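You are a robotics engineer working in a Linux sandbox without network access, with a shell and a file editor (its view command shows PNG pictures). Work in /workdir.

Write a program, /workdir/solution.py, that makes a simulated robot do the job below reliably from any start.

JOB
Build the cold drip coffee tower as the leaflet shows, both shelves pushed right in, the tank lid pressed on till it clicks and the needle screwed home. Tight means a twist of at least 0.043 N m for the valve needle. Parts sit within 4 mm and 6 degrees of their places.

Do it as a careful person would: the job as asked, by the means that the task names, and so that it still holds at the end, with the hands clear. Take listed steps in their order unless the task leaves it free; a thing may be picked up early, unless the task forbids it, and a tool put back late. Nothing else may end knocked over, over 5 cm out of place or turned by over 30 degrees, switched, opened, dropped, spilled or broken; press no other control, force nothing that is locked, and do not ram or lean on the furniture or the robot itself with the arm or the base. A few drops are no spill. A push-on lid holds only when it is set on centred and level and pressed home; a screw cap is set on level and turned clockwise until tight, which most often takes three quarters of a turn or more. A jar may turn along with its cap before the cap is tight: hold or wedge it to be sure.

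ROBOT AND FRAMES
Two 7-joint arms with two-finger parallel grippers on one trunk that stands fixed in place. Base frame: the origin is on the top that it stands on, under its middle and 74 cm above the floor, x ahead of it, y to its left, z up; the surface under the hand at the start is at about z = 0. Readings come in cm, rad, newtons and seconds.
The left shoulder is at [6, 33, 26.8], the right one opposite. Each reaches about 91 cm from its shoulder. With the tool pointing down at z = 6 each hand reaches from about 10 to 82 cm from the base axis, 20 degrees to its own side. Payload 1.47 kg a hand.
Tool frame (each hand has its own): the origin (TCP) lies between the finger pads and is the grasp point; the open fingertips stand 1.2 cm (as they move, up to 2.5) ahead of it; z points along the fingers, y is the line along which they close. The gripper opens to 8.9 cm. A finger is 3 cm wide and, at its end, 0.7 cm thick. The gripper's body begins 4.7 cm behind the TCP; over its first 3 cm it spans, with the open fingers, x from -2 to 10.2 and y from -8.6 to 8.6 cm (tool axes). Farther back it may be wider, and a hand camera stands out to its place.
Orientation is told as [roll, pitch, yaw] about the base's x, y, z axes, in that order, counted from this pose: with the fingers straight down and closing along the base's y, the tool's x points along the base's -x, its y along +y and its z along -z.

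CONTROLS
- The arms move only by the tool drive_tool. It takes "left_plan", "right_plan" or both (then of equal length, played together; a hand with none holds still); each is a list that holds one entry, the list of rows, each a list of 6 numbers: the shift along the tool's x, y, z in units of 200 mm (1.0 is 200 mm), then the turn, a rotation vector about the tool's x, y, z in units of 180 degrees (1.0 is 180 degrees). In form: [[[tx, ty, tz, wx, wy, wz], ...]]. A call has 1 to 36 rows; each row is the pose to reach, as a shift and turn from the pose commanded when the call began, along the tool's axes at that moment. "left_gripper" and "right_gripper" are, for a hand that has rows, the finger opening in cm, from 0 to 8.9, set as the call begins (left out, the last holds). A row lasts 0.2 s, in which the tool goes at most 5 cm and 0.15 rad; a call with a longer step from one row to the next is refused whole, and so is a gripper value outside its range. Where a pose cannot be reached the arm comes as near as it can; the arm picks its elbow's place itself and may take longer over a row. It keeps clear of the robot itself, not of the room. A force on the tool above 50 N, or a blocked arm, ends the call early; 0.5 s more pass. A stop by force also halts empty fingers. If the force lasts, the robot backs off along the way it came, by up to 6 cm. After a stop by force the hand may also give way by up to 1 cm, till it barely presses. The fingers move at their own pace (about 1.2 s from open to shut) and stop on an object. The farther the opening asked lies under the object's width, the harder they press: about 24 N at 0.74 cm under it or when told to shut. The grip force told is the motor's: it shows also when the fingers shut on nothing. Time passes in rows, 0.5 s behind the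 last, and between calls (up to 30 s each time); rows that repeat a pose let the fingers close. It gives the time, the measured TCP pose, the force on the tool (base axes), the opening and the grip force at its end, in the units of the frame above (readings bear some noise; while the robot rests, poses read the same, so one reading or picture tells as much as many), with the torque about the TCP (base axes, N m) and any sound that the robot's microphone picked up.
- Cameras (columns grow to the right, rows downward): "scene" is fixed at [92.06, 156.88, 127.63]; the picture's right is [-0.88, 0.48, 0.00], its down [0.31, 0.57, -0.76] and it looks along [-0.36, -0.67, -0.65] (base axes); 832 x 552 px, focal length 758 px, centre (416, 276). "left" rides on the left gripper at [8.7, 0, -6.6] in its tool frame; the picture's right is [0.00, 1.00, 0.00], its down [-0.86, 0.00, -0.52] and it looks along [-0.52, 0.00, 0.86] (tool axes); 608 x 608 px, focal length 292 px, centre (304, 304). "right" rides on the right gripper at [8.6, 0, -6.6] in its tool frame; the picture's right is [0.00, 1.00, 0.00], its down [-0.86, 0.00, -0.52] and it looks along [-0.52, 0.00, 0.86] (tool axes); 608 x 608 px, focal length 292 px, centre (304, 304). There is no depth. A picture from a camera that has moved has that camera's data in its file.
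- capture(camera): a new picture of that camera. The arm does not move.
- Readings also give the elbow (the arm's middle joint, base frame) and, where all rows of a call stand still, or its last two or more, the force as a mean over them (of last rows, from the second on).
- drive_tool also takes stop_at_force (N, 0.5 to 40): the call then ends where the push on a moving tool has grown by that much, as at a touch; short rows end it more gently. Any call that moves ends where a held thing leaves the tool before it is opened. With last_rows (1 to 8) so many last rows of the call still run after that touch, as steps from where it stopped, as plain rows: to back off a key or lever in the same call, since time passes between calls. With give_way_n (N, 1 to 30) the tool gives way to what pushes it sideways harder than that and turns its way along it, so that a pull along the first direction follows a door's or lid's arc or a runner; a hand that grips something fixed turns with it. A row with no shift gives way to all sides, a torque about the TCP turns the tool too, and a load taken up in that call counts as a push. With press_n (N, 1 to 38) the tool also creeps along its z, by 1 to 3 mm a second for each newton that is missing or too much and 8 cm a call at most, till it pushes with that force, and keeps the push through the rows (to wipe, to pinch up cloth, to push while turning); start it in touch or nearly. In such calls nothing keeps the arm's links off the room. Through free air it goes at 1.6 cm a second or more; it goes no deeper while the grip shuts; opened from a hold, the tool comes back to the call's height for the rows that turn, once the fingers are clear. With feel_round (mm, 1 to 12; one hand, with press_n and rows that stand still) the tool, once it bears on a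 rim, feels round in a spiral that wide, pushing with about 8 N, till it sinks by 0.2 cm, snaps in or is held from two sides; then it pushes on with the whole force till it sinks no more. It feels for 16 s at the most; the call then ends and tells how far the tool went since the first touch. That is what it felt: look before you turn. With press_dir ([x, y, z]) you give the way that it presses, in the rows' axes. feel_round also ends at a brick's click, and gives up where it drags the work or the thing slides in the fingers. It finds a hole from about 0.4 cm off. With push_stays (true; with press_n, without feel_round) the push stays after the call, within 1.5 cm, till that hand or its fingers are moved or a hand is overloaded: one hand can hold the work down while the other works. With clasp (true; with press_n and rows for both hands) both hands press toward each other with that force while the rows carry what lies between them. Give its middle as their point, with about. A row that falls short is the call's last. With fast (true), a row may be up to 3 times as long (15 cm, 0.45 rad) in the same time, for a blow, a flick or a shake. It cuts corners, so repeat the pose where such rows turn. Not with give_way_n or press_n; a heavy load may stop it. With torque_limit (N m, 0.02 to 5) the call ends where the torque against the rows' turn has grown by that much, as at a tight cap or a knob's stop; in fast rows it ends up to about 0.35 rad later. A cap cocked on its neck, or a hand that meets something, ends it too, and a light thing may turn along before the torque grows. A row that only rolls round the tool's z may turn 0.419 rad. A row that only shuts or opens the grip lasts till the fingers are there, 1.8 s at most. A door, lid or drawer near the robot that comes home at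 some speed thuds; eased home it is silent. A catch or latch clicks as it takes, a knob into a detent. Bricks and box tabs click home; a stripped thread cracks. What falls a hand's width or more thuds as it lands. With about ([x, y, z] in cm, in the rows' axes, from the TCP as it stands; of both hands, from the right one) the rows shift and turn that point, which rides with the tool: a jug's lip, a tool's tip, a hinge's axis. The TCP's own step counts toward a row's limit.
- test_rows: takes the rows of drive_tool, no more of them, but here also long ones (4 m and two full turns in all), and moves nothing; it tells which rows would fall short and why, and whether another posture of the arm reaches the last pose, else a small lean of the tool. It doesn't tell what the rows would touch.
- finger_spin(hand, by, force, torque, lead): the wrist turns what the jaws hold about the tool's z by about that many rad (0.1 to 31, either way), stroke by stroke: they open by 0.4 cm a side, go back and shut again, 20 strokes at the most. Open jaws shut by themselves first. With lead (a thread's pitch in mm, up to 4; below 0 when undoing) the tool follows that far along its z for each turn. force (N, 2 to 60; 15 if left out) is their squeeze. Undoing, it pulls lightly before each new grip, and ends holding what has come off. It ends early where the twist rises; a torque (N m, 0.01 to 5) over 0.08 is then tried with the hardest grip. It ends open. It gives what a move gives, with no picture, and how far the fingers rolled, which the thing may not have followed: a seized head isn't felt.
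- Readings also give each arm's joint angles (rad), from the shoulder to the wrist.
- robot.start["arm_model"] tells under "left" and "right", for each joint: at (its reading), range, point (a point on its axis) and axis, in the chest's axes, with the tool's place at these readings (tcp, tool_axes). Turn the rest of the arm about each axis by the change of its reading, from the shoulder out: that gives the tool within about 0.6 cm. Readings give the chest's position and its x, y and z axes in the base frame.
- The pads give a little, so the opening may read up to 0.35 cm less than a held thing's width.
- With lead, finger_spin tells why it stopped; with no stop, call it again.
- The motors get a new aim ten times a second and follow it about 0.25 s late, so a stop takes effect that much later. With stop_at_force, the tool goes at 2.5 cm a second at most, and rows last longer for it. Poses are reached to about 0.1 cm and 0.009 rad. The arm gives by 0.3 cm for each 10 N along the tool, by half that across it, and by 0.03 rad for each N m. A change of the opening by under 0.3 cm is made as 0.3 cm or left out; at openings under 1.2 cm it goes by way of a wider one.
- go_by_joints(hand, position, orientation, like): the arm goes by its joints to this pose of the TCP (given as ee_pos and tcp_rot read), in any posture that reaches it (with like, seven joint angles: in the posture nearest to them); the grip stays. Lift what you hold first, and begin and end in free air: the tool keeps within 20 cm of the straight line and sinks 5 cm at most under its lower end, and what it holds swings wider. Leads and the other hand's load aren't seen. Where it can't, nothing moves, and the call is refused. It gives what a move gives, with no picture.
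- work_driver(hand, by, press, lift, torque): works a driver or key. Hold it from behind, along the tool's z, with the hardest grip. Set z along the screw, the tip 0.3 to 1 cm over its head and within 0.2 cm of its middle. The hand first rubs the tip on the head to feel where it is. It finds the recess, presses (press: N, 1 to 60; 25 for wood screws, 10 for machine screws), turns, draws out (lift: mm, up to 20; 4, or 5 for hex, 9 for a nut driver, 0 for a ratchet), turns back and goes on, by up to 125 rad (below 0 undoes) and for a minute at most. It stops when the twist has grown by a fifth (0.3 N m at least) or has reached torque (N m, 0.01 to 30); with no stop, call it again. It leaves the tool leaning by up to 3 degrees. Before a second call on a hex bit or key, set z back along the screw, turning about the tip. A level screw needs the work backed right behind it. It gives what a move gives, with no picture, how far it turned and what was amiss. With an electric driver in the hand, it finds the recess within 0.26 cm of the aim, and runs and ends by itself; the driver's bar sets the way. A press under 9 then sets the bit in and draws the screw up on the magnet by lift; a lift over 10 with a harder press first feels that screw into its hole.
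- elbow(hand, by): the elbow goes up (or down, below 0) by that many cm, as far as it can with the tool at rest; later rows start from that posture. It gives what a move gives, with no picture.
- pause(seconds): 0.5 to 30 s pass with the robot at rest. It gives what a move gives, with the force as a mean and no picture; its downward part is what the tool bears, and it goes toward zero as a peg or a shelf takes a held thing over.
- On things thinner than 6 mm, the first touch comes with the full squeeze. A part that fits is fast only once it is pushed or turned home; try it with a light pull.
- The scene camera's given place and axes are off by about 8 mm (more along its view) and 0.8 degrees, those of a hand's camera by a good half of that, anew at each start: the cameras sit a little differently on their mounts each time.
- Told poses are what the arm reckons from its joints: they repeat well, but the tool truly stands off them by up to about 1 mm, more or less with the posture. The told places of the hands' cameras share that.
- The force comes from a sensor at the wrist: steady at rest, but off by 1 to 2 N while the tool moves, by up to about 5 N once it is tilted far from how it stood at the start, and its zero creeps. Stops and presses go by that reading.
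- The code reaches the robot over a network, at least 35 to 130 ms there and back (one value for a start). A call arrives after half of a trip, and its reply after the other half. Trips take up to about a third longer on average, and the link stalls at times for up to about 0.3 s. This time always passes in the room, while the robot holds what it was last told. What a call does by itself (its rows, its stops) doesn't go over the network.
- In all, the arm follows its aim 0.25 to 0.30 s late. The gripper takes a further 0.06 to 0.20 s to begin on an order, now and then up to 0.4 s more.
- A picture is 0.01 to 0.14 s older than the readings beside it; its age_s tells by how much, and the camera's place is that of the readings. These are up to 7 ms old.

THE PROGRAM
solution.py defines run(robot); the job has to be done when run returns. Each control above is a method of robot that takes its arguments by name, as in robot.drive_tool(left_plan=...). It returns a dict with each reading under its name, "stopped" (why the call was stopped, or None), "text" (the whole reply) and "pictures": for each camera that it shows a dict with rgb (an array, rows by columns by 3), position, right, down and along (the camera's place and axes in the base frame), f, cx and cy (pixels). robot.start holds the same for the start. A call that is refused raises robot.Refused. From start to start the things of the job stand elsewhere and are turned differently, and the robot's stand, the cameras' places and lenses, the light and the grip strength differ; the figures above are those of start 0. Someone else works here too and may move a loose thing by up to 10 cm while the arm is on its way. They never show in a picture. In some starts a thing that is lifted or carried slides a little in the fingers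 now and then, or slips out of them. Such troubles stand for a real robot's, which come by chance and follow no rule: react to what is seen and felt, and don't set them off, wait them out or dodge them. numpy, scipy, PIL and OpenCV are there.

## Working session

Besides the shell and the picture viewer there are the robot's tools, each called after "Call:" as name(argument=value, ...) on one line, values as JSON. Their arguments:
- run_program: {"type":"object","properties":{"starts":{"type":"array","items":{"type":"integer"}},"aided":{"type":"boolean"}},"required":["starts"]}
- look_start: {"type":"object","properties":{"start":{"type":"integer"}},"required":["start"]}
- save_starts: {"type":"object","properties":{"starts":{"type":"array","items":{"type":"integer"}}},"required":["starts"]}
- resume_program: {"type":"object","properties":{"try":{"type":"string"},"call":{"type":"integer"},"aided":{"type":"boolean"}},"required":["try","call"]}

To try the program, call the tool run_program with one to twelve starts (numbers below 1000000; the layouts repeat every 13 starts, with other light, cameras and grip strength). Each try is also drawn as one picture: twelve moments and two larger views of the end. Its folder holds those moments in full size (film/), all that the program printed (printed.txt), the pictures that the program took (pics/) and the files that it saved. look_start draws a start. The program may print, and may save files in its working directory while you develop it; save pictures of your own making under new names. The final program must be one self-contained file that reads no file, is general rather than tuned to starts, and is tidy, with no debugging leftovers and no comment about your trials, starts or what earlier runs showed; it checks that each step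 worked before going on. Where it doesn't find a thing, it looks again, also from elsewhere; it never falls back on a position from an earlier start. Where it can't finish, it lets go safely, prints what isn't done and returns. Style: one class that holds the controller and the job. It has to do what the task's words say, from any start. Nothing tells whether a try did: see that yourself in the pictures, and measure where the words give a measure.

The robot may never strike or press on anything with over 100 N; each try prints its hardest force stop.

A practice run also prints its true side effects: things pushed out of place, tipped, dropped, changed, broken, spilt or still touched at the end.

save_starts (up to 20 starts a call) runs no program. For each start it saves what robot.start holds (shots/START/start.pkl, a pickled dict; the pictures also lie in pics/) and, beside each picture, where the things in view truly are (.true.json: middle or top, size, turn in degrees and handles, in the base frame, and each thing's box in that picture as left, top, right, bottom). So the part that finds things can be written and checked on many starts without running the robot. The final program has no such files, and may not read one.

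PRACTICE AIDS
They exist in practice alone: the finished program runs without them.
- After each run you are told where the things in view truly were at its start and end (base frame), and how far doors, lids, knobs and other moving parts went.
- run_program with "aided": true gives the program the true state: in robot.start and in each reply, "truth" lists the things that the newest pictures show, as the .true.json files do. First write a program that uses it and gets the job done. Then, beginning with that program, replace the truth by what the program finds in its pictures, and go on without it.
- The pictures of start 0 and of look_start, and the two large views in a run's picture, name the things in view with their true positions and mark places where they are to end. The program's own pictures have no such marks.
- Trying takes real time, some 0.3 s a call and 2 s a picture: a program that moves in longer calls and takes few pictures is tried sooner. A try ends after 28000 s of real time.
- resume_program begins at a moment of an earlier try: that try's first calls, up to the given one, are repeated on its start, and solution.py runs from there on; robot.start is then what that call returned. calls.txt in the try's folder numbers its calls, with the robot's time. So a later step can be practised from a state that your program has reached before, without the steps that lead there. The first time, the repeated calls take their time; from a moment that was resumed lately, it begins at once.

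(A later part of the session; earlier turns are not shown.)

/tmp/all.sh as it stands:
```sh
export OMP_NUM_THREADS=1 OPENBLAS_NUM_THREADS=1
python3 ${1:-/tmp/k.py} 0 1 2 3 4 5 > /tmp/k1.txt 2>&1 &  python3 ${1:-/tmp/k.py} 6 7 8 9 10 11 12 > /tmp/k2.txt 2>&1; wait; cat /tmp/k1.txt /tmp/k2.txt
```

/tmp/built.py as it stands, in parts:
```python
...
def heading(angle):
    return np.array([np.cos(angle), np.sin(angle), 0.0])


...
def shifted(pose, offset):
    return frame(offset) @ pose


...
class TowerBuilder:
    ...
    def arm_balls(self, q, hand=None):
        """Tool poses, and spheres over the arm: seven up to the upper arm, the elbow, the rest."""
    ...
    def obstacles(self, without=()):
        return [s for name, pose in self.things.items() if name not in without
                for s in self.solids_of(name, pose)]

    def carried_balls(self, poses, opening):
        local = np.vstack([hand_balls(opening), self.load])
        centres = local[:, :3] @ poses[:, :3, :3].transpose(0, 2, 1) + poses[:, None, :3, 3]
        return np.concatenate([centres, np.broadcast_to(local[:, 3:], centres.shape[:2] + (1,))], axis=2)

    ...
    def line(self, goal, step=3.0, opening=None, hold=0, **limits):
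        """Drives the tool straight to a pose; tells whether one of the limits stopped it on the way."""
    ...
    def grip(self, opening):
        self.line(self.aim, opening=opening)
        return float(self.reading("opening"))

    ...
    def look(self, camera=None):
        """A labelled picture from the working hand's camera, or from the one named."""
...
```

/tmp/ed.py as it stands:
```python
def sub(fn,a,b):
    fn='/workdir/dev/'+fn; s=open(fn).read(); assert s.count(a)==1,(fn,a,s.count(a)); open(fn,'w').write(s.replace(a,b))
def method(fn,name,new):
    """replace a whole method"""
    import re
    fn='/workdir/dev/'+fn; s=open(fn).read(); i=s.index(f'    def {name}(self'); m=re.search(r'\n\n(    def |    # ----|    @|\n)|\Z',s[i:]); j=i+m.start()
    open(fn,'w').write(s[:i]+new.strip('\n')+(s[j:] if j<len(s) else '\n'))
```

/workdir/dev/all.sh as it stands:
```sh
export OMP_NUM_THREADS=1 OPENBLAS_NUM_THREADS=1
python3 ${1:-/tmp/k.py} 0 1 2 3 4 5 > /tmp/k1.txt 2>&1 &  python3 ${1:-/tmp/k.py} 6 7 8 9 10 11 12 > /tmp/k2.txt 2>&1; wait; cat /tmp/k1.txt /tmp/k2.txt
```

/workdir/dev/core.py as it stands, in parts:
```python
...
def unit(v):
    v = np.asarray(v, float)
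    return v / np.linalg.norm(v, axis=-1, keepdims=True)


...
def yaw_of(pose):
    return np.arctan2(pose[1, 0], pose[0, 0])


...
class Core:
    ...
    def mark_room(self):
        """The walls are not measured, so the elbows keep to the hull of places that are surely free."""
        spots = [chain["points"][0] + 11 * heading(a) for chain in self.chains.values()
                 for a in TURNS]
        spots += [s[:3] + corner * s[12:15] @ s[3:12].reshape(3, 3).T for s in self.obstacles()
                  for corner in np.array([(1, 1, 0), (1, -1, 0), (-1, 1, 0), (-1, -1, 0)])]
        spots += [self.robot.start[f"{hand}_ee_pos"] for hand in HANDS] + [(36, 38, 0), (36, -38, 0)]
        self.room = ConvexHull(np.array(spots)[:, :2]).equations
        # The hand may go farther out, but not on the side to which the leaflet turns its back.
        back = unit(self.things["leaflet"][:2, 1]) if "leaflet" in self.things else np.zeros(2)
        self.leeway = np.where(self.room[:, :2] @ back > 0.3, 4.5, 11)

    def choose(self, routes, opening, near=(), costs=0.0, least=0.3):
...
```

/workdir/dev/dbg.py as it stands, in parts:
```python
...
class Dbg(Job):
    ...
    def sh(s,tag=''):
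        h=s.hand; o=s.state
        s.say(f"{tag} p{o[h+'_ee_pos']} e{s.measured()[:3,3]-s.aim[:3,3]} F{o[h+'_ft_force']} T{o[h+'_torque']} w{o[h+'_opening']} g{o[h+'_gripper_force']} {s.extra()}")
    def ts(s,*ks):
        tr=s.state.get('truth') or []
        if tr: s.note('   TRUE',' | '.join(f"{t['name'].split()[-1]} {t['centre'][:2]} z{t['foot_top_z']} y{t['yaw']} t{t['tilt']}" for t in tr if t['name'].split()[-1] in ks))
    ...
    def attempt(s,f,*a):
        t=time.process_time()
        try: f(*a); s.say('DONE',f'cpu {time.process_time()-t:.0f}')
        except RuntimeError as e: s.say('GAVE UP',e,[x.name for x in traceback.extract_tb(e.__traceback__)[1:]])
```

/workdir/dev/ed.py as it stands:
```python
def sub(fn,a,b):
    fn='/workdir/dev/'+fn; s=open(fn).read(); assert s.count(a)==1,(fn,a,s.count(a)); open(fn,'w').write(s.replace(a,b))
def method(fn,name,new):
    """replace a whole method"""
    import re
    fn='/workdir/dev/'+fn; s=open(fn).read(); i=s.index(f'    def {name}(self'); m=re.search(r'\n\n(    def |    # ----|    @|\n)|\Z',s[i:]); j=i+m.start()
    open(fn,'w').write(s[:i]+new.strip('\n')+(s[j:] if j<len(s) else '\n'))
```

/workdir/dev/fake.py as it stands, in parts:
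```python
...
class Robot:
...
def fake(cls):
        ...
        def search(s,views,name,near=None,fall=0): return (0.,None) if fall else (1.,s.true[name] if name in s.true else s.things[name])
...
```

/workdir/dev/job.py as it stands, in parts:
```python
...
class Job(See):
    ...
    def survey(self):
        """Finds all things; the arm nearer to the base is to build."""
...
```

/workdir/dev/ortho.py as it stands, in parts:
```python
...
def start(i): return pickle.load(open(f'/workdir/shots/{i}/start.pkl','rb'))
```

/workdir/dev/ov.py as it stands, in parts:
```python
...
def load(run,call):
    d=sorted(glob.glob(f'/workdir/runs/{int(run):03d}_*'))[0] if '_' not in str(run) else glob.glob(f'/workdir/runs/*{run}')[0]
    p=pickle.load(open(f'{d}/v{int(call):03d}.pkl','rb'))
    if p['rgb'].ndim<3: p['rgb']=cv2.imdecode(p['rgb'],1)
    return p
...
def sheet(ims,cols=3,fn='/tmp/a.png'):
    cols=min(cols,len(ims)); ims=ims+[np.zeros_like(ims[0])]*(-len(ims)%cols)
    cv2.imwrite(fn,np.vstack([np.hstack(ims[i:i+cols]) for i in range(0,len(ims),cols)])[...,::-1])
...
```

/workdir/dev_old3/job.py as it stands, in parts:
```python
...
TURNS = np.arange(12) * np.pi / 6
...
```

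```bash
cd /workdir/dev; grep -n "^#5[01]" ../runs/044_start33/log.txt | cut -c1-330; cat > /tmp/e.py <<'EOF'
import sys; sys.path.insert(0,'/workdir/dev')
from fake import *
import re
F=fake(Job); s=F(7); s.now=''; s.survey()
l=[l for l in open('/workdir/runs/044_start33/log.txt') if l.startswith('#50 GO')][0]
q=np.array(re.search(r'got \[(.*?)\]',l).group(1).split(),float)
poses,arm=s.arm_balls(q); outer=np.concatenate([arm[0,7:],s.carried_balls(poses,8.9)[0]])
print(poses[0][:3,3])
spots=np.array([x[:3] + c * x[12:15] @ x[3:12].reshape(3, 3).T for x in s.obstacles() for c in np.array([(1, 1, 0), (1, -1, 0), (-1, 1, 0), (-1, -1, 0)])]+[chain["points"][0] + 11 * heading(a) for chain in s.chains.values() for a in TURNS])
for a in range(110,170,10):
    n=heading(np.radians(a)); i=(outer[:,:3]@n+outer[:,3]).argmax(); print(a,(outer[:,:3]@n+outer[:,3]).max().round(1),(outer[:,:3]@n).max().round(1),(spots@n).max().round(1),outer[i])
EOF
python3 /tmp/e.py
```

```text
29:#50 GO off by 10.95 from [-1.12 -0.25 -0.07  1.88  0.36  1.37 -1.23] plan [-1.82 -0.53  0.24  1.99 -0.11  2.    2.53] got [-1.38 -0.39  0.12  1.92  0.1   1.62  0.39] stopped (left hand): the force on the tool passed its limit at 50 N (the readings are from after the stop); the commanded pose is now the measured one
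30:#50 !! go_by_joints stops so far: 1, the hardest at 50 N / stopped (left hand): the force on the tool passed its limit at 50 N (the readings are from after the stop); the commanded pose is now the measured one
[19.36 65.55 40.21]
110 66.1 64.1 59.3 [18.22 74.82 47.62  2.  ]
120 57.7 55.7 47.1 [18.22 74.82 47.62  2.  ]
130 47.6 45.6 33.6 [18.22 74.82 47.62  2.  ]
140 36.1 34.1 27.5 [18.22 74.82 47.62  2.  ]
150 25.4 22.7 22.3 [11.11 60.46 64.66  4.8 ]
160 15.9 11.6 16.5 [-0.81 28.61 56.18  5.4 ]
```

View /workdir/shots/7/pics/000_scene.png

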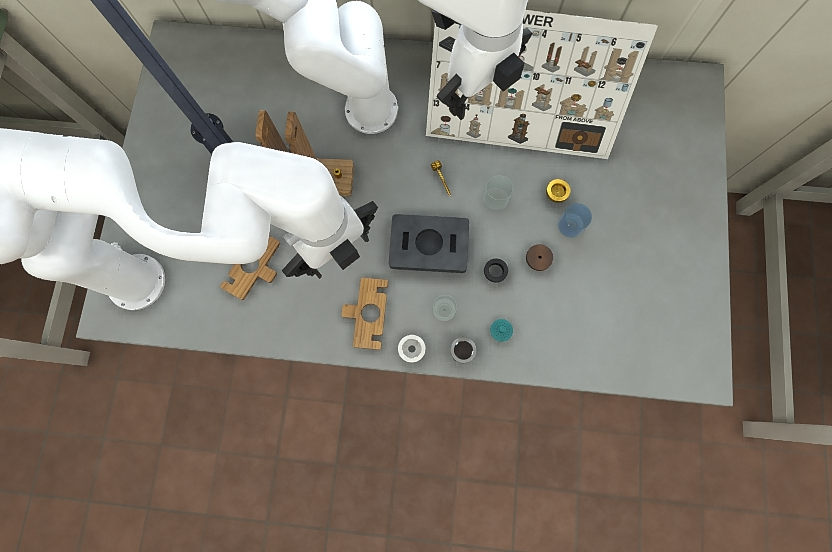

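```bash
cd /workdir/dev; cat > /tmp/e.py <<'EOF'
import sys; sys.path.insert(0,'/workdir/dev')
from ed import *
sub('core.py','''        self.room = ConvexHull(np.array(spots)[:, :2]).equations
        # The hand may go farther out, but not on the side to which the leaflet turns its back.
        back = unit(self.things["leaflet"][:2, 1]) if "leaflet" in self.things else np.zeros(2)
        self.leeway = np.where(self.room[:, :2] @ back > 0.3, 4.5, 11)
''','''        spots = np.array(spots)[:, :2]
        sides = ConvexHull(spots).equations
        # The hand may go farther out, but not on the side to which the leaflet turns its back.
        backs = [heading(yaw_of(self.things["leaflet"]) + np.pi / 2 + skew)[:2]
                 for skew in (-0.2, 0, 0.2) if "leaflet" in self.things]
        self.room = np.vstack([sides, *[(*back, -max(spots @ back)) for back in backs]])
        self.leeway = np.repeat([11, 4.5], [len(sides), len(backs)])
''')
EOF
python3 /tmp/e.py; timeout 570 bash all.sh
```

```text
   set down carafe left
   drag [20.  25.8] [35.  27.3] 30.0
   grasp base [0.72 4.3  3.89] -0.3
0 ok 81 missed views 0 78s dist 83 lowersh- collar+
   drag [24.9 31.5] [36.9 30. ] 31.0
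   grasp base [ 0.72 -4.3   3.89] -0.3
1 ok 79 missed views 0 71s dist 97
   grasp basket [0.   0.55 4.34] -0.25
2 ok 76 missed views 0 74s dist 89
   set down plate left
   drag [24.1 24.6] [39.1 29.1] 33.0
   grasp base [ 0.   -4.3   3.64] 0.0
3 ok 81 missed views 0 83s dist 82 needle- needle*+
upper shelf: it needs another grip
   set down upper shelf left
4 ok 78 missed views 0 54s dist 72
5 ok 76 missed views 0 61s dist 78 collar- glass+
   drag [ 22.2 -23.7] [ 28.2 -14.7] 29.0
   grasp base [-0.72  4.3   3.89] -0.3
upper shelf: it needs another grip
   set down upper shelf right
   grasp nozzle [0.12 0.21 3.74] 0.2
6 ok 81 missed views 0 145s dist 109 lowersh- glass+ plate- uppersh+
7 ok 76 missed views 0 90s dist 79 needle- needle+
   grasp lid [0.37 0.21 2.86] 0.2
8 ok 76 missed views 0 48s dist 78
   grasp ring [ 0.46 -0.26  2.94] -0.25
9 ok 76 missed views 0 80s dist 99 ring- firstup+ lowersh- collar+ basket- plate+
   drag [30.2 25.6] [31.7 21.1] 28.0
   grasp base [0.   4.3  3.64] 0.0
10 ok 79 missed views 0 79s dist 92
   grasp lid [0.21 0.37 2.86] 0.2
11 ok 76 missed views 0 66s dist 73 needle- needle+
   grasp nozzle [ 0.12 -0.21  3.74] 0.2
12 ok 76 missed views 0 47s dist 68
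```

```bash
cd /workdir; python3 dev/build.py
```

```text
1603 lines; longest 140
```

Call:
run_program(starts=[100,101,102,103,110])

```text
start 100: the program ran to its end; ended at 992 s after 503 calls; force stops 0; side effects: none; picture: runs/046_start100/film.png
truly, at the start (base frame, cm): slate base middle [35.4, 31.8, 1.3], turned 86.0 degrees; slotted upright middle [29.9, 0.1, 12.8], turned 68.0 degrees; slotted shelf middle [51.7, 27.2, 0.5], turned -102.0 degrees; slotted upright middle [31.9, 5.2, 12.8], turned 68.0 degrees; slotted shelf middle [47.6, -2.1, 0.5], turned 94.0 degrees; coffee carafe middle [28.1, 63.1, 3.6], turned -144.0 degrees; funnel ring middle [18.0, 34.9, 0.9], turned 54.0 degrees; rubber collar middle [40.8, 51.3, 0.9], turned 116.0 degrees; brew glass middle [32.5, 51.4, 3.1], turned 6.0 degrees; coffee basket middle [16.7, 24.0, 2.0], turned 84.0 degrees; shower plate middle [51.3, 62.4, 1.2], turned 172.0 degrees; drip nozzle middle [50.2, 50.8, 1.2], turned -138.0 degrees; water tank middle [26.3, 75.0, 3.6], turned 30.0 degrees; tank lid middle [52.7, 74.3, 0.8], turned -134.0 degrees; valve needle middle [11.1, 11.0, 0.8], turned -65.0 degrees; parts block middle [31.9, 5.2, 2.3], turned 68.0 degrees
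truly, at the end (base frame, cm): slate base middle [35.4, 31.8, 1.3], turned 86.0 degrees; slotted upright middle [35.0, 26.5, 13.2], turned 86.0 degrees; slotted shelf middle [37.0, 31.6, 11.1], turned 86.0 degrees; slotted upright middle [35.8, 36.9, 13.2], turned 86.0 degrees; slotted shelf middle [37.0, 31.6, 22.7], turned 85.0 degrees; coffee carafe middle [35.4, 31.8, 4.4], turned 152.0 degrees; funnel ring middle [35.4, 31.8, 8.2], turned -160.0 degrees; rubber collar middle [35.4, 31.8, 11.7], turned -159.0 degrees; brew glass middle [35.4, 31.8, 14.0], turned -59.0 degrees; coffee basket middle [35.4, 31.9, 16.1], turned 170.0 degrees; shower plate middle [35.4, 31.9, 18.7], turned -72.0 degrees; drip nozzle middle [35.4, 31.7, 23.2], turned -83.0 degrees; water tank middle [35.3, 31.8, 26.8], turned -125.0 degrees; tank lid middle [35.4, 31.7, 30.7], turned 10.0 degrees; valve needle middle [35.4, 31.7, 28.8], turned 165.0 degrees; leaflet middle [4.7, 66.0, 13.3], turned 93.0 degrees
The tower is built.

start 101: the program ran to its end; ended at 1109 s after 584 calls; force stops 1, the hardest at 50 N; side effects: none; picture: runs/046_start101/film.png
truly, at the start (base frame, cm): slate base middle [30.2, 25.6, 1.3], turned 163.0 degrees; slotted upright middle [20.9, -2.8, 12.8], turned 71.0 degrees; slotted shelf middle [54.2, 7.5, 0.5], turned 108.0 degrees; slotted upright middle [22.7, 2.4, 12.8], turned 71.0 degrees; slotted shelf middle [39.8, -11.2, 0.5], turned -159.0 degrees; coffee carafe middle [36.0, 41.5, 3.6], turned 146.0 degrees; funnel ring middle [40.8, 6.1, 0.9], turned 56.0 degrees; rubber collar middle [56.2, 24.7, 0.9], turned -144.0 degrees; brew glass middle [25.3, 56.2, 3.1], turned 130.0 degrees; coffee basket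 middle [49.8, 39.8, 2.0], turned -130.0 degrees; shower plate middle [27.0, 66.9, 1.2], turned 50.0 degrees; drip nozzle middle [41.1, 52.1, 1.2], turned 157.0 degrees; water tank middle [36.3, 64.3, 3.6], turned 109.0 degrees; tank lid middle [53.2, 55.4, 0.8], turned 116.0 degrees; valve needle middle [44.1, 24.5, 0.8], turned -35.0 degrees; parts block middle [22.7, 2.4, 2.3], turned 71.0 degrees
truly, at the end (base frame, cm): slate base middle [31.7, 21.2, 1.3], turned 164.0 degrees; slotted upright middle [26.7, 22.7, 13.2], turned -16.0 degrees; slotted shelf middle [31.2, 19.7, 22.7], turned -17.0 degrees; slotted upright middle [36.7, 19.8, 13.2], turned -16.0 degrees; slotted shelf middle [31.2, 19.8, 11.1], turned -16.0 degrees; coffee carafe middle [31.7, 21.3, 4.4], turned 99.0 degrees; funnel ring middle [31.8, 21.3, 8.2], turned 70.0 degrees; rubber collar middle [31.7, 21.3, 11.7], turned -42.0 degrees; brew glass middle [31.7, 21.3, 14.0], turned 24.0 degrees; coffee basket middle [31.7, 21.2, 16.1], turned 154.0 degrees; shower plate middle [31.7, 21.3, 18.7], turned -86.0 degrees; drip nozzle middle [31.7, 21.2, 23.2], turned -9.0 degrees; water tank middle [31.7, 21.3, 26.8], turned 69.0 degrees; tank lid middle [31.7, 21.3, 30.6], turned -106.0 degrees; valve needle middle [31.7, 21.3, 28.7], turned 179.0 degrees; leaflet middle [2.0, 62.1, 13.3], turned 87.0 degrees
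collar: it does not sit in the fingers as it should
collar: it does not sit in the fingers as it should
collar: the tool fell short of its pose stopped in row 3 (left hand): the force on the tool passed its limit at 50 N (the readings are from after the stop); the commanded pose is now the measured one
collar: it does not sit in the fingers as it should
The tower is built.

start 102: the program ran to its end; ended at 979 s after 528 calls; force stops 0; side effects: none; picture: runs/046_start102/film.png
truly, at the start (base frame, cm): slate base middle [42.7, 25.9, 1.3], turned 28.0 degrees; slotted upright middle [21.1, 6.5, 12.8], turned 53.0 degrees; slotted shelf middle [46.0, 5.6, 0.5], turned 55.0 degrees; slotted upright middle [24.5, 10.9, 12.8], turned 53.0 degrees; slotted shelf middle [32.1, -6.4, 0.5], turned -58.0 degrees; coffee carafe middle [43.5, 54.7, 3.6], turned -103.0 degrees; funnel ring middle [55.9, 17.2, 0.9], turned 85.0 degrees; rubber collar middle [64.1, 29.1, 0.9], turned -46.0 degrees; brew glass middle [34.0, 40.6, 3.1], turned -136.0 degrees; coffee basket middle [47.4, 45.0, 2.0], turned 146.0 degrees; shower plate middle [55.4, 36.5, 1.2], turned 31.0 degrees; drip nozzle middle [58.5, 47.4, 1.2], turned -81.0 degrees; water tank middle [69.7, 57.6, 3.6], turned -50.0 degrees; tank lid middle [75.6, 52.5, 0.8], turned 133.0 degrees; valve needle middle [28.0, 35.4, 0.8], turned 77.0 degrees; leaflet middle [24.4, 65.1, 13.3], turned 55.0 degrees
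truly, at the end (base frame, cm): slate base middle [42.7, 25.9, 1.3], turned 28.0 degrees; slotted upright middle [38.2, 23.5, 13.2], turned 28.0 degrees; slotted shelf middle [43.4, 24.5, 11.1], turned 28.0 degrees; slotted upright middle [47.3, 28.4, 13.2], turned 28.0 degrees; slotted shelf middle [43.5, 24.5, 22.7], turned 28.0 degrees; coffee carafe middle [42.7, 25.9, 4.4], turned -135.0 degrees; funnel ring middle [42.7, 25.9, 8.2], turned 83.0 degrees; rubber collar middle [42.6, 25.9, 11.7], turned -137.0 degrees; brew glass middle [42.5, 25.9, 14.0], turned -168.0 degrees; coffee basket middle [42.6, 25.9, 16.1], turned 113.0 degrees; shower plate middle [42.5, 25.9, 18.7], turned -31.0 degrees; drip nozzle middle [42.8, 25.9, 23.2], turned 156.0 degrees; water tank middle [42.9, 26.0, 26.8], turned 25.0 degrees; tank lid middle [42.8, 26.0, 30.6], turned 177.0 degrees; valve needle middle [42.8, 26.0, 28.7], turned -170.0 degrees; leaflet middle [24.4, 65.1, 13.3], turned 55.0 degrees
The tower is built.

start 103: the program ran to its end; ended at 954 s after 510 calls; force stops 0; side effects: none; picture: runs/046_start103/film.png
truly, at the start (base frame, cm): slate base middle [38.3, 18.9, 1.3], turned -142.0 degrees; slotted upright middle [8.8, 9.6, 12.8], turned 13.0 degrees; slotted shelf middle [38.5, -4.4, 0.5], turned -40.0 degrees; slotted upright middle [14.1, 10.8, 12.8], turned 13.0 degrees; slotted shelf middle [18.7, -11.0, 0.5], turned 44.0 degrees; coffee carafe middle [52.2, 14.4, 3.6], turned 121.0 degrees; funnel ring middle [50.2, 3.4, 0.9], turned 147.0 degrees; rubber collar middle [66.3, 11.2, 0.9], turned -42.0 degrees; brew glass middle [51.0, 30.7, 3.1], turned 149.0 degrees; coffee basket middle [61.6, 20.8,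 2.0], turned 138.0 degrees; shower plate middle [54.7, 43.7, 1.2], turned 173.0 degrees; drip nozzle middle [78.9, 34.0, 1.2], turned 44.0 degrees; water tank middle [62.4, 47.8, 3.6], turned 39.0 degrees; tank lid middle [71.6, 42.0, 0.8], turned -139.0 degrees; valve needle middle [25.0, 2.1, 0.8], turned -66.0 degrees; leaflet middle [29.4, 56.6, 13.3], turned 58.0 degrees
truly, at the end (base frame, cm): slate base middle [38.3, 18.9, 1.3], turned -142.0 degrees; slotted upright middle [34.2, 15.7, 13.2], turned 38.0 degrees; slotted shelf middle [39.4, 17.6, 11.1], turned 39.0 degrees; slotted upright middle [42.4, 22.1, 13.2], turned 38.0 degrees; slotted shelf middle [39.3, 17.7, 22.7], turned 38.0 degrees; coffee carafe middle [38.3, 19.0, 4.4], turned 99.0 degrees; funnel ring middle [38.3, 19.0, 8.2], turned 155.0 degrees; rubber collar middle [38.4, 18.9, 11.7], turned -93.0 degrees; brew glass middle [38.4, 18.9, 14.0], turned 96.0 degrees; coffee basket middle [38.5, 18.9, 16.1], turned 116.0 degrees; shower plate middle [38.5, 18.9, 18.7], turned 151.0 degrees; drip nozzle middle [38.3, 19.0, 23.2], turned 131.0 degrees; water tank middle [38.3, 19.1, 26.8], turned 97.0 degrees; tank lid middle [38.3, 19.1, 30.6], turned -53.0 degrees; valve needle middle [38.3, 19.1, 28.7], turned -22.0 degrees; leaflet middle [29.4, 56.6, 13.3], turned 58.0 degrees
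The tower is built.

start 110: the program ran to its end; ended at 1182 s after 570 calls; force stops 0; side effects: none; picture: runs/046_start110/film.png
truly, at the start (base frame, cm): slate base middle [22.2, -23.7, 1.3], turned -84.0 degrees; slotted upright middle [28.3, 10.7, 12.8], turned -61.0 degrees; slotted shelf middle [4.4, -18.2, 0.5], turned -86.0 degrees; slotted upright middle [31.0, 5.9, 12.8], turned -61.0 degrees; slotted shelf middle [11.3, 19.2, 0.5], turned -149.0 degrees; coffee carafe middle [4.2, -58.2, 3.6], turned 19.0 degrees; funnel ring middle [38.8, -24.6, 0.9], turned 72.0 degrees; rubber collar middle [18.9, -39.2, 0.9], turned 96.0 degrees; brew glass middle [33.9, -58.9, 3.1], turned 10.0 degrees; coffee basket middle [37.0, -43.9, 2.0], turned 46.0 degrees; shower plate middle [0.0, -46.4, 1.2], turned -73.0 degrees; drip nozzle middle [16.5, -48.1, 1.2], turned 74.0 degrees; water tank middle [21.5, -63.1, 3.6], turned 31.0 degrees; tank lid middle [18.7, -73.5, 0.8], turned 151.0 degrees; valve needle middle [16.1, 4.0, 0.8], turned -83.0 degrees; parts block middle [31.0, 5.9, 2.3], turned -61.0 degrees
truly, at the end (base frame, cm): slate base middle [28.2, -15.0, 1.3], turned -85.0 degrees; slotted upright middle [28.6, -20.1, 13.2], turned 95.0 degrees; slotted shelf middle [29.7, -14.8, 11.1], turned 95.0 degrees; slotted upright middle [27.7, -9.8, 13.2], turned 95.0 degrees; slotted shelf middle [29.7, -14.8, 22.7], turned 95.0 degrees; coffee carafe middle [28.2, -14.9, 4.4], turned -157.0 degrees; funnel ring middle [28.2, -14.9, 8.2], turned 136.0 degrees; rubber collar middle [28.1, -14.9, 11.7], turned 161.0 degrees; brew glass middle [28.1, -14.9, 14.0], turned 44.0 degrees; coffee basket middle [28.0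, -14.8, 16.1], turned 111.0 degrees; shower plate middle [28.0, -14.9, 18.7], turned -98.0 degrees; drip nozzle middle [28.1, -14.9, 23.2], turned -102.0 degrees; water tank middle [28.1, -15.0, 26.8], turned -46.0 degrees; tank lid middle [28.1, -15.0, 30.6], turned 73.0 degrees; valve needle middle [28.1, -15.0, 28.7], turned -100.0 degrees; leaflet middle [56.4, -40.6, 13.3], turned -95.0 degrees
upper shelf: it needs another grip
The tower is built.
```

```bash
cd /workdir; cat runs/046_start101/printed.txt; ls runs/046_start101/pics | grep png | tr '\n' ' '; sed -n 1,5p runs/046_start101/calls.txt
```

```text
collar: it does not sit in the fingers as it should
collar: it does not sit in the fingers as it should
collar: the tool fell short of its pose stopped in row 3 (left hand): the force on the tool passed its limit at 50 N (the readings are from after the stop); the commanded pose is now the measured one
collar: it does not sit in the fingers as it should
The tower is built.
000_left.png 000_right.png 000_scene.png 001_scene.png 006_left.png 011_right.png 018_left.png 023_left.png 028_left.png 031_left.png 033_left.png 038_left.png 042_left.png 047_left.png 051_left.png 061_left.png 064_left.png 066_left.png 069_left.png 071_left.png 075_left.png 078_left.png 085_left.png 098_left.png 101_left.png 105_left.png 111_left.png 123_left.png 128_left.png 138_left.png 149_left.png 153_left.png 164_left.png 175_left.png 179_left.png 182_left.png 188_left.png 197_left.png 200_left.png 205_left.png 208_left.png 215_left.png 219_left.png 229_left.png 232_left.png 234_left.png 237_left.png 240_left.png 248_left.png 259_left.png 261_left.png 263_left.png 266_left.png 270_left.png 276_left.png 288_left.png 292_left.png 295_left.png 303_left.png 314_left.png 318_left.png 321_left.png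 328_left.png 340_left.png 343_left.png 346_left.png 353_left.png 364_left.png 367_left.png 371_left.png 377_left.png 384_left.png 389_left.png 392_left.png 397_left.png 400_left.png 406_left.png 418_left.png 421_left.png 424_left.png 432_left.png 443_left.png 447_left.png 450_left.png 458_left.png 469_left.png 481_left.png 484_left.png 491_left.png 504_left.png 507_left.png 631_left.png 635_left.png 637_left.png 1 0.1 s capture
2 2.0 s drive_tool
3 3.2 s drive_tool
4 9.5 s go_by_joints
5 9.6 s capture
```

View /workdir/runs/046_start101/film.png

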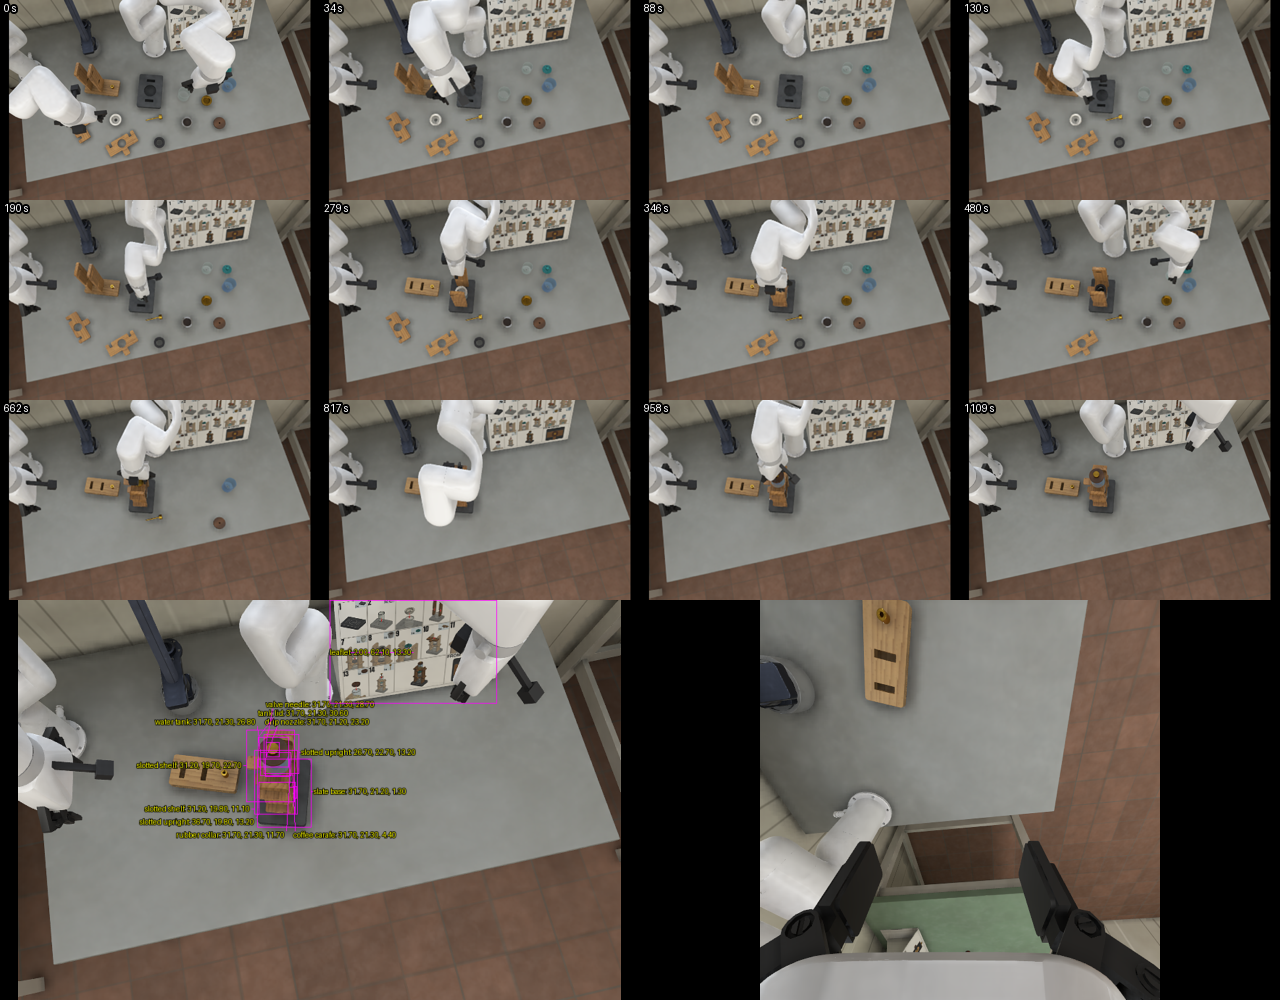

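```bash
cd /workdir; sed -n 214,285p runs/046_start101/calls.txt | awk '{printf "%s:%s ", $1, substr($4,1,4)}'; echo; cat > /tmp/m.py <<'EOF'
import sys,cv2,numpy as np
run=sys.argv[1]; ims=[]
for n in sys.argv[2:]:
    import glob
    f=glob.glob(f'/workdir/runs/{run}/pics/{int(n):03d}_*.png')[0]; im=cv2.resize(cv2.imread(f)[104:584,64:544],(320,320)); cv2.putText(im,n,(4,18),0,.6,(0,255,255),2); ims.append(im)
while len(ims)%4: ims.append(np.zeros_like(ims[0]))
cv2.imwrite('/tmp/sheet.png',np.vstack([np.hstack(ims[i:i+4]) for i in range(0,len(ims),4)]))
EOF
python3 /tmp/m.py 046_start101 229 232 234 237 240 248 259 261 263 266 270 276
```

```text
214:driv 215:go_b 216:go_b 217:driv 218:driv 219:driv 220:driv 221:driv 222:go_b 223:capt 224:go_b 225:capt 226:go_b 227:capt 228:driv 229:go_b 230:capt 231:driv 232:driv 233:capt 234:driv 235:driv 236:driv 237:go_b 238:go_b 239:capt 240:driv 241:driv 242:driv 243:driv 244:driv 245:driv 246:driv 247:driv 248:driv 249:driv 250:capt 251:driv 252:go_b 253:go_b 254:capt 255:driv 256:driv 257:capt 258:driv 259:driv 260:driv 261:go_b 262:go_b 263:go_b 264:capt 265:driv 266:driv 267:driv 268:driv 269:driv 270:driv 271:driv 272:driv 273:driv 274:driv 275:capt 276:driv 277:go_b 278:capt 279:driv 280:driv 281:capt 282:driv 283:driv 284:driv 285:go_b 
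```

View /tmp/sheet.png

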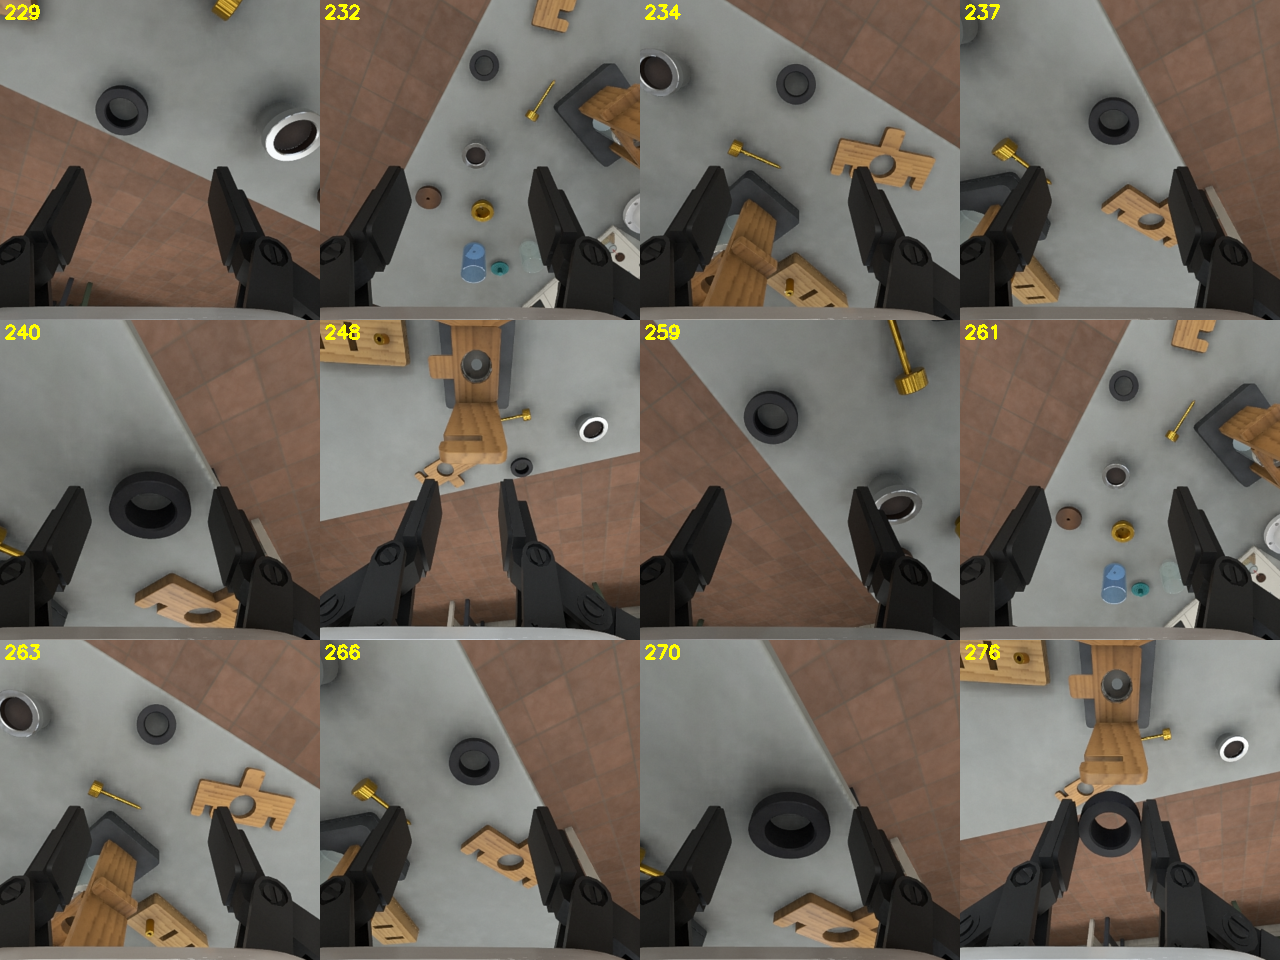

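```bash
cd /workdir; sed -n 185,222p runs/046_start101/calls.txt | awk '{printf "%s:%s:%s ", $1, $2, substr($4,1,4)}'; echo; python3 /tmp/m.py 046_start101 197 200 205 208 215 219 229 288; cat runs/046_start101/pics/240_left.json | head -c 600; echo;  cat runs/046_start101/pics/270_left.json | head -c 600; echo; cat runs/046_start101/pics/208_left.json | head -c 600; grep -h "grip collar" runs/04[1-4]*/log.txt | head -20
```

```text
185:346.2:go_b 186:346.3:capt 187:347.5:driv 188:349.7:go_b 189:351.7:go_b 190:352.7:driv 191:356.9:driv 192:358.4:driv 193:360.0:driv 194:360.8:driv 195:362.1:go_b 196:362.1:capt 197:365.0:go_b 198:365.1:capt 199:369.8:go_b 200:369.9:capt 201:374.2:driv 202:375.8:go_b 203:375.9:capt 204:377.2:driv 205:379.8:driv 206:379.9:capt 207:382.2:driv 208:383.0:driv 209:384.1:driv 210:385.7:driv 211:393.5:go_b 212:394.4:go_b 213:394.5:capt 214:395.6:driv 215:397.9:go_b 216:399.8:go_b 217:400.9:driv 218:405.1:driv 219:406.6:driv 220:408.2:driv 221:409.0:driv 222:410.3:go_b 
{"position": [61.54, 33.25, 10.23], "right": [0.8659, -0.5002, -0.0009], "down": [-0.4282, -0.7423, 0.5154], "along": [-0.2585, -0.4459, -0.8569], "f": 292.2, "cx": 304.0, "cy": 304.0, "age_s": 0.089}
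{"position": [61.64, 33.3, 10.2], "right": [0.867, -0.4984, 0.0008], "down": [-0.4261, -0.7403, 0.52], "along": [-0.2585, -0.4512, -0.8542], "f": 292.2, "cx": 304.0, "cy": 304.0, "age_s": 0.115}
{"position": [56.23, 15.19, 10.22], "right": [-1.0, 0.0015, 0.0038], "down": [0.0033, 0.8567, 0.5158], "along": [-0.0025, 0.5158, -0.8567], "f": 292.2, "cx": 304.0, "cy": 304.0, "age_s": 0.092}#175 grip collar 3.82 9.5 [-0.01 -0.05 -0.  ]
#195 grip collar 3.91 10.5 [-0.05  0.11 -0.01]
#240 grip collar 3.94 8.4 [ 0.1  -0.03 -0.  ]
#198 grip collar 3.97 10.5 [ 0.01 -0.   -0.  ]
#180 grip collar 3.92 9.9 [-0.01 -0.03 -0.08]
#184 grip collar 3.89 9.9 [-0.07 -0.05  0.02]
#164 grip collar 3.93 10.2 [0.   0.03 0.01]
#170 grip collar 3.99 10.5 [ 0.09 -0.01  0.04]
#183 grip collar 3.9 10.1 [-0.03 -0.01 -0.03]
#155 grip collar 3.92 11.4 [ 0.02 -0.02  0.04]
```

View /tmp/sheet.png

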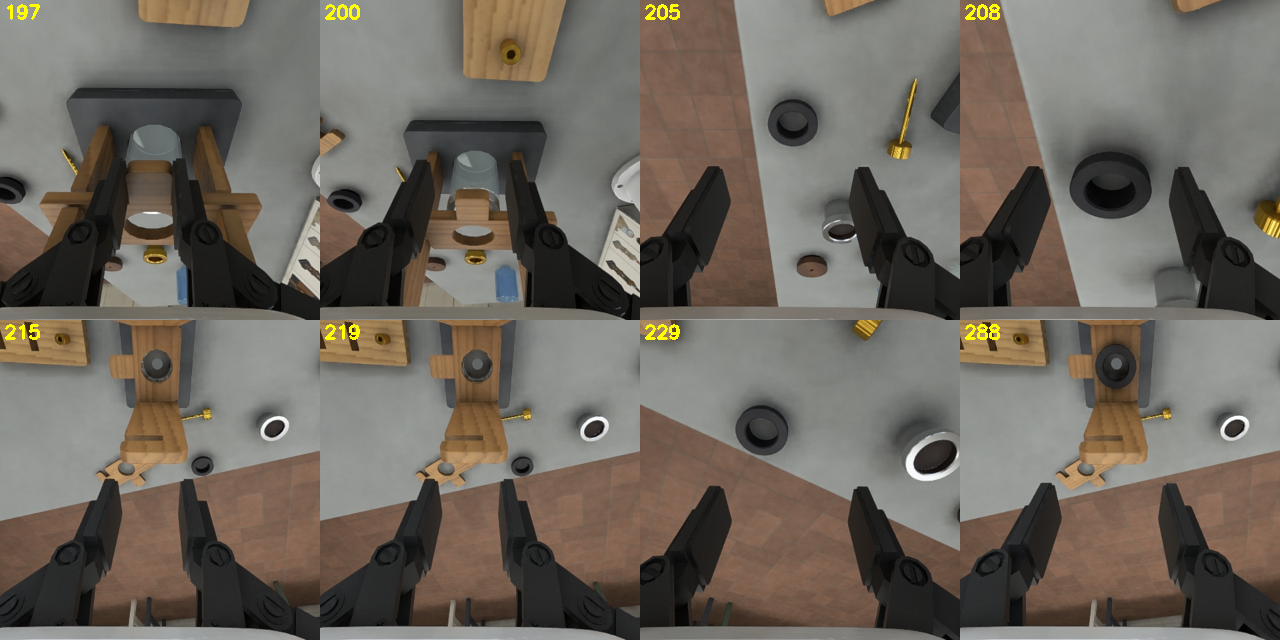

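```bash
cd /workdir; cp solution.py /workdir/dev/built_046.py; cat > solution.py <<'EOF'
import sys
sys.path.insert(0,'/workdir/dev')
from dbg import *
def run(robot):
    robot.start.setdefault('arm_model',pickle.load(open('/workdir/shots/10/start.pkl','rb'))['arm_model'])
    s=Dbg(robot); s.loud=True; s.hand='left'; s.attempt(go,s)
def go(s):
    home=s.aim; s.look(); s.ts('collar'); s.sh('start'); print(home)
    for dz,sq in ((0,3.6),(0,3.6),(-0.1,3.6),(-0.25,3.6),(0.1,3.6),(-0.25,3.2)):
        s.line(shifted(home,dz*UP),step=.5,hold=2)
        s.grip(sq); s.sh(f'grip {dz} {sq}')
        s.line(shifted(s.aim,2.5*UP),step=.4); s.sh('  lifted'); s.look(); s.ts('collar')
        s.line(shifted(home,dz*UP),step=.4); s.grip(7.4); 
EOF
```

```text
(no output)
```

Call:
resume_program(try="046_start101", call=206, aided=true)

```text
start 101: the program ran to its end; ended at 438 s after 38 calls; force stops 0; side effects: none; picture: runs/047_start101/film.png
truly, at the start (base frame, cm): slate base middle [30.2, 25.6, 1.3], turned 163.0 degrees; slotted upright middle [20.9, -2.8, 12.8], turned 71.0 degrees; slotted shelf middle [54.2, 7.5, 0.5], turned 108.0 degrees; slotted upright middle [22.7, 2.4, 12.8], turned 71.0 degrees; slotted shelf middle [39.8, -11.2, 0.5], turned -159.0 degrees; coffee carafe middle [36.0, 41.5, 3.6], turned 146.0 degrees; funnel ring middle [40.8, 6.1, 0.9], turned 56.0 degrees; rubber collar middle [56.2, 24.7, 0.9], turned -144.0 degrees; brew glass middle [25.3, 56.2, 3.1], turned 130.0 degrees; coffee basket middle [49.8, 39.8, 2.0], turned -130.0 degrees; shower plate middle [27.0, 66.9, 1.2], turned 50.0 degrees; drip nozzle middle [41.1, 52.1, 1.2], turned 157.0 degrees; water tank middle [36.3, 64.3, 3.6], turned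 109.0 degrees; tank lid middle [53.2, 55.4, 0.8], turned 116.0 degrees; valve needle middle [44.1, 24.5, 0.8], turned -35.0 degrees; parts block middle [22.7, 2.4, 2.3], turned 71.0 degrees
truly, at the end (base frame, cm): slate base middle [31.7, 21.2, 1.3], turned 164.0 degrees; slotted upright middle [26.7, 22.7, 13.2], turned -16.0 degrees; slotted shelf middle [54.2, 7.5, 0.5], turned 108.0 degrees; slotted upright middle [36.7, 19.8, 13.2], turned -16.0 degrees; slotted shelf middle [31.2, 19.8, 11.1], turned -16.0 degrees; coffee carafe middle [31.7, 21.3, 4.4], turned 99.0 degrees; funnel ring middle [31.8, 21.2, 8.2], turned 70.0 degrees; rubber collar middle [56.7, 24.7, 0.9], turned -146.0 degrees; brew glass middle [25.3, 56.2, 3.1], turned 130.0 degrees; coffee basket middle [49.8, 39.8, 2.0], turned -130.0 degrees; shower plate middle [27.0, 66.9, 1.2], turned 50.0 degrees; drip nozzle middle [41.1, 52.1, 1.2], turned 157.0 degrees; water tank middle [36.3, 64.3, 3.6], turned 109.0 degrees; tank lid middle [53.2, 55.4, 0.8], turned 116.0 degrees; valve needle middle [44.1, 24.5, 0.8], turned -35.0 degrees; parts block middle [22.7, 2.4, 2.3], turned 71.0 degrees
#1    TRUE collar [56.7, 24.8] z[0.0, 1.8] y-142.0 t0
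#1 start p[57.14, 25.65, 3.68] e[0. 0. 0.] F[-0.3, 0.9, -0.7] T[-0.13, -0.05, 0.0] w7.19 g0.1 taken
[[ 0.5   0.87  0.   57.14]
 [ 0.87 -0.5   0.   25.65]
 [ 0.   -0.   -1.    3.68]
 [ 0.    0.    0.    1.  ]]
#3 grip 0 3.6 p[57.21, 25.66, 3.79] e[0.07 0.01 0.11] F[-1.4, 0.9, 1.8] T[-0.11, -0.01, -0.01] w4.03 g9.8 
#4   lifted p[57.18, 25.67, 6.18] e[ 0.04  0.02 -0.  ] F[-0.5, 0.9, -1.1] T[-0.14, -0.08, 0.0] w4.0 g9.1 
#5    TRUE collar [56.7, 24.8] z[2.4, 4.2] y-144.0 t0
#9 grip 0 3.6 p[57.26, 25.65, 3.76] e[0.12 0.   0.08] F[-1.0, 1.2, 1.6] T[-0.17, -0.01, -0.01] w3.97 g10.0 
#10   lifted p[57.26, 25.63, 6.19] e[ 0.12 -0.02  0.01] F[-0.4, 0.9, -1.1] T[-0.13, -0.07, -0.01] w3.97 g9.1 
#11    TRUE collar [56.8, 24.8] z[2.4, 4.2] y-146.0 t0
#15 grip -0.1 3.6 p[57.28, 25.66, 3.77] e[0.14 0.01 0.19] F[-0.6, 1.1, 2.7] T[-0.17, -0.01, 0.0] w3.97 g9.7 
#16   lifted p[57.18, 25.67, 6.08] e[0.04 0.02 0.  ] F[-0.4, 1.1, -1.0] T[-0.17, -0.06, -0.01] w3.97 g9.3 
#17    TRUE collar [56.7, 24.8] z[2.3, 4.1] y-146.0 t0
#21 grip -0.25 3.6 p[57.24, 25.65, 3.55] e[0.1  0.   0.12] F[-0.9, 1.2, 1.8] T[-0.18, -0.04, 0.0] w4.0 g9.5 
#22   lifted p[57.2, 25.66, 5.92] e[ 0.06  0.01 -0.01] F[-0.3, 0.7, -1.1] T[-0.1, -0.04, -0.01] w3.97 g8.5 
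#23    TRUE collar [56.7, 24.8] z[2.4, 4.2] y-146.0 t0
#27 !! drive_tool stopped in row 1 (left hand): the held thing left the tool; the commanded pose is now the measured one
#28 grip 0.1 3.6 p[57.32, 25.64, 4.03] e[ 0.18 -0.01  0.25] F[0.4, 0.6, 4.2] T[-0.13, 0.05, 0.0] w3.6 g0.5 
#29   lifted p[57.18, 25.67, 6.28] e[0.04 0.02 0.  ] F[-0.1, 0.7, -1.0] T[-0.1, -0.01, 0.0] w3.56 g0.1 
#30    TRUE collar [57.1, 24.5] z[0.0, 1.8] y-146.0 t0
#34 grip -0.25 3.2 p[57.19, 25.68, 3.51] e[0.05 0.03 0.08] F[-0.9, 0.6, 1.8] T[-0.07, -0.02, 0.0] w3.75 g13.3 
#35   lifted p[57.15, 25.7, 5.9] e[ 0.01  0.05 -0.03] F[-0.1, 0.9, -1.0] T[-0.13, -0.02, -0.01] w3.75 g12.8 
#36    TRUE collar [56.7, 24.8] z[2.4, 4.2] y-146.0 t0
#38 DONE cpu 2
```

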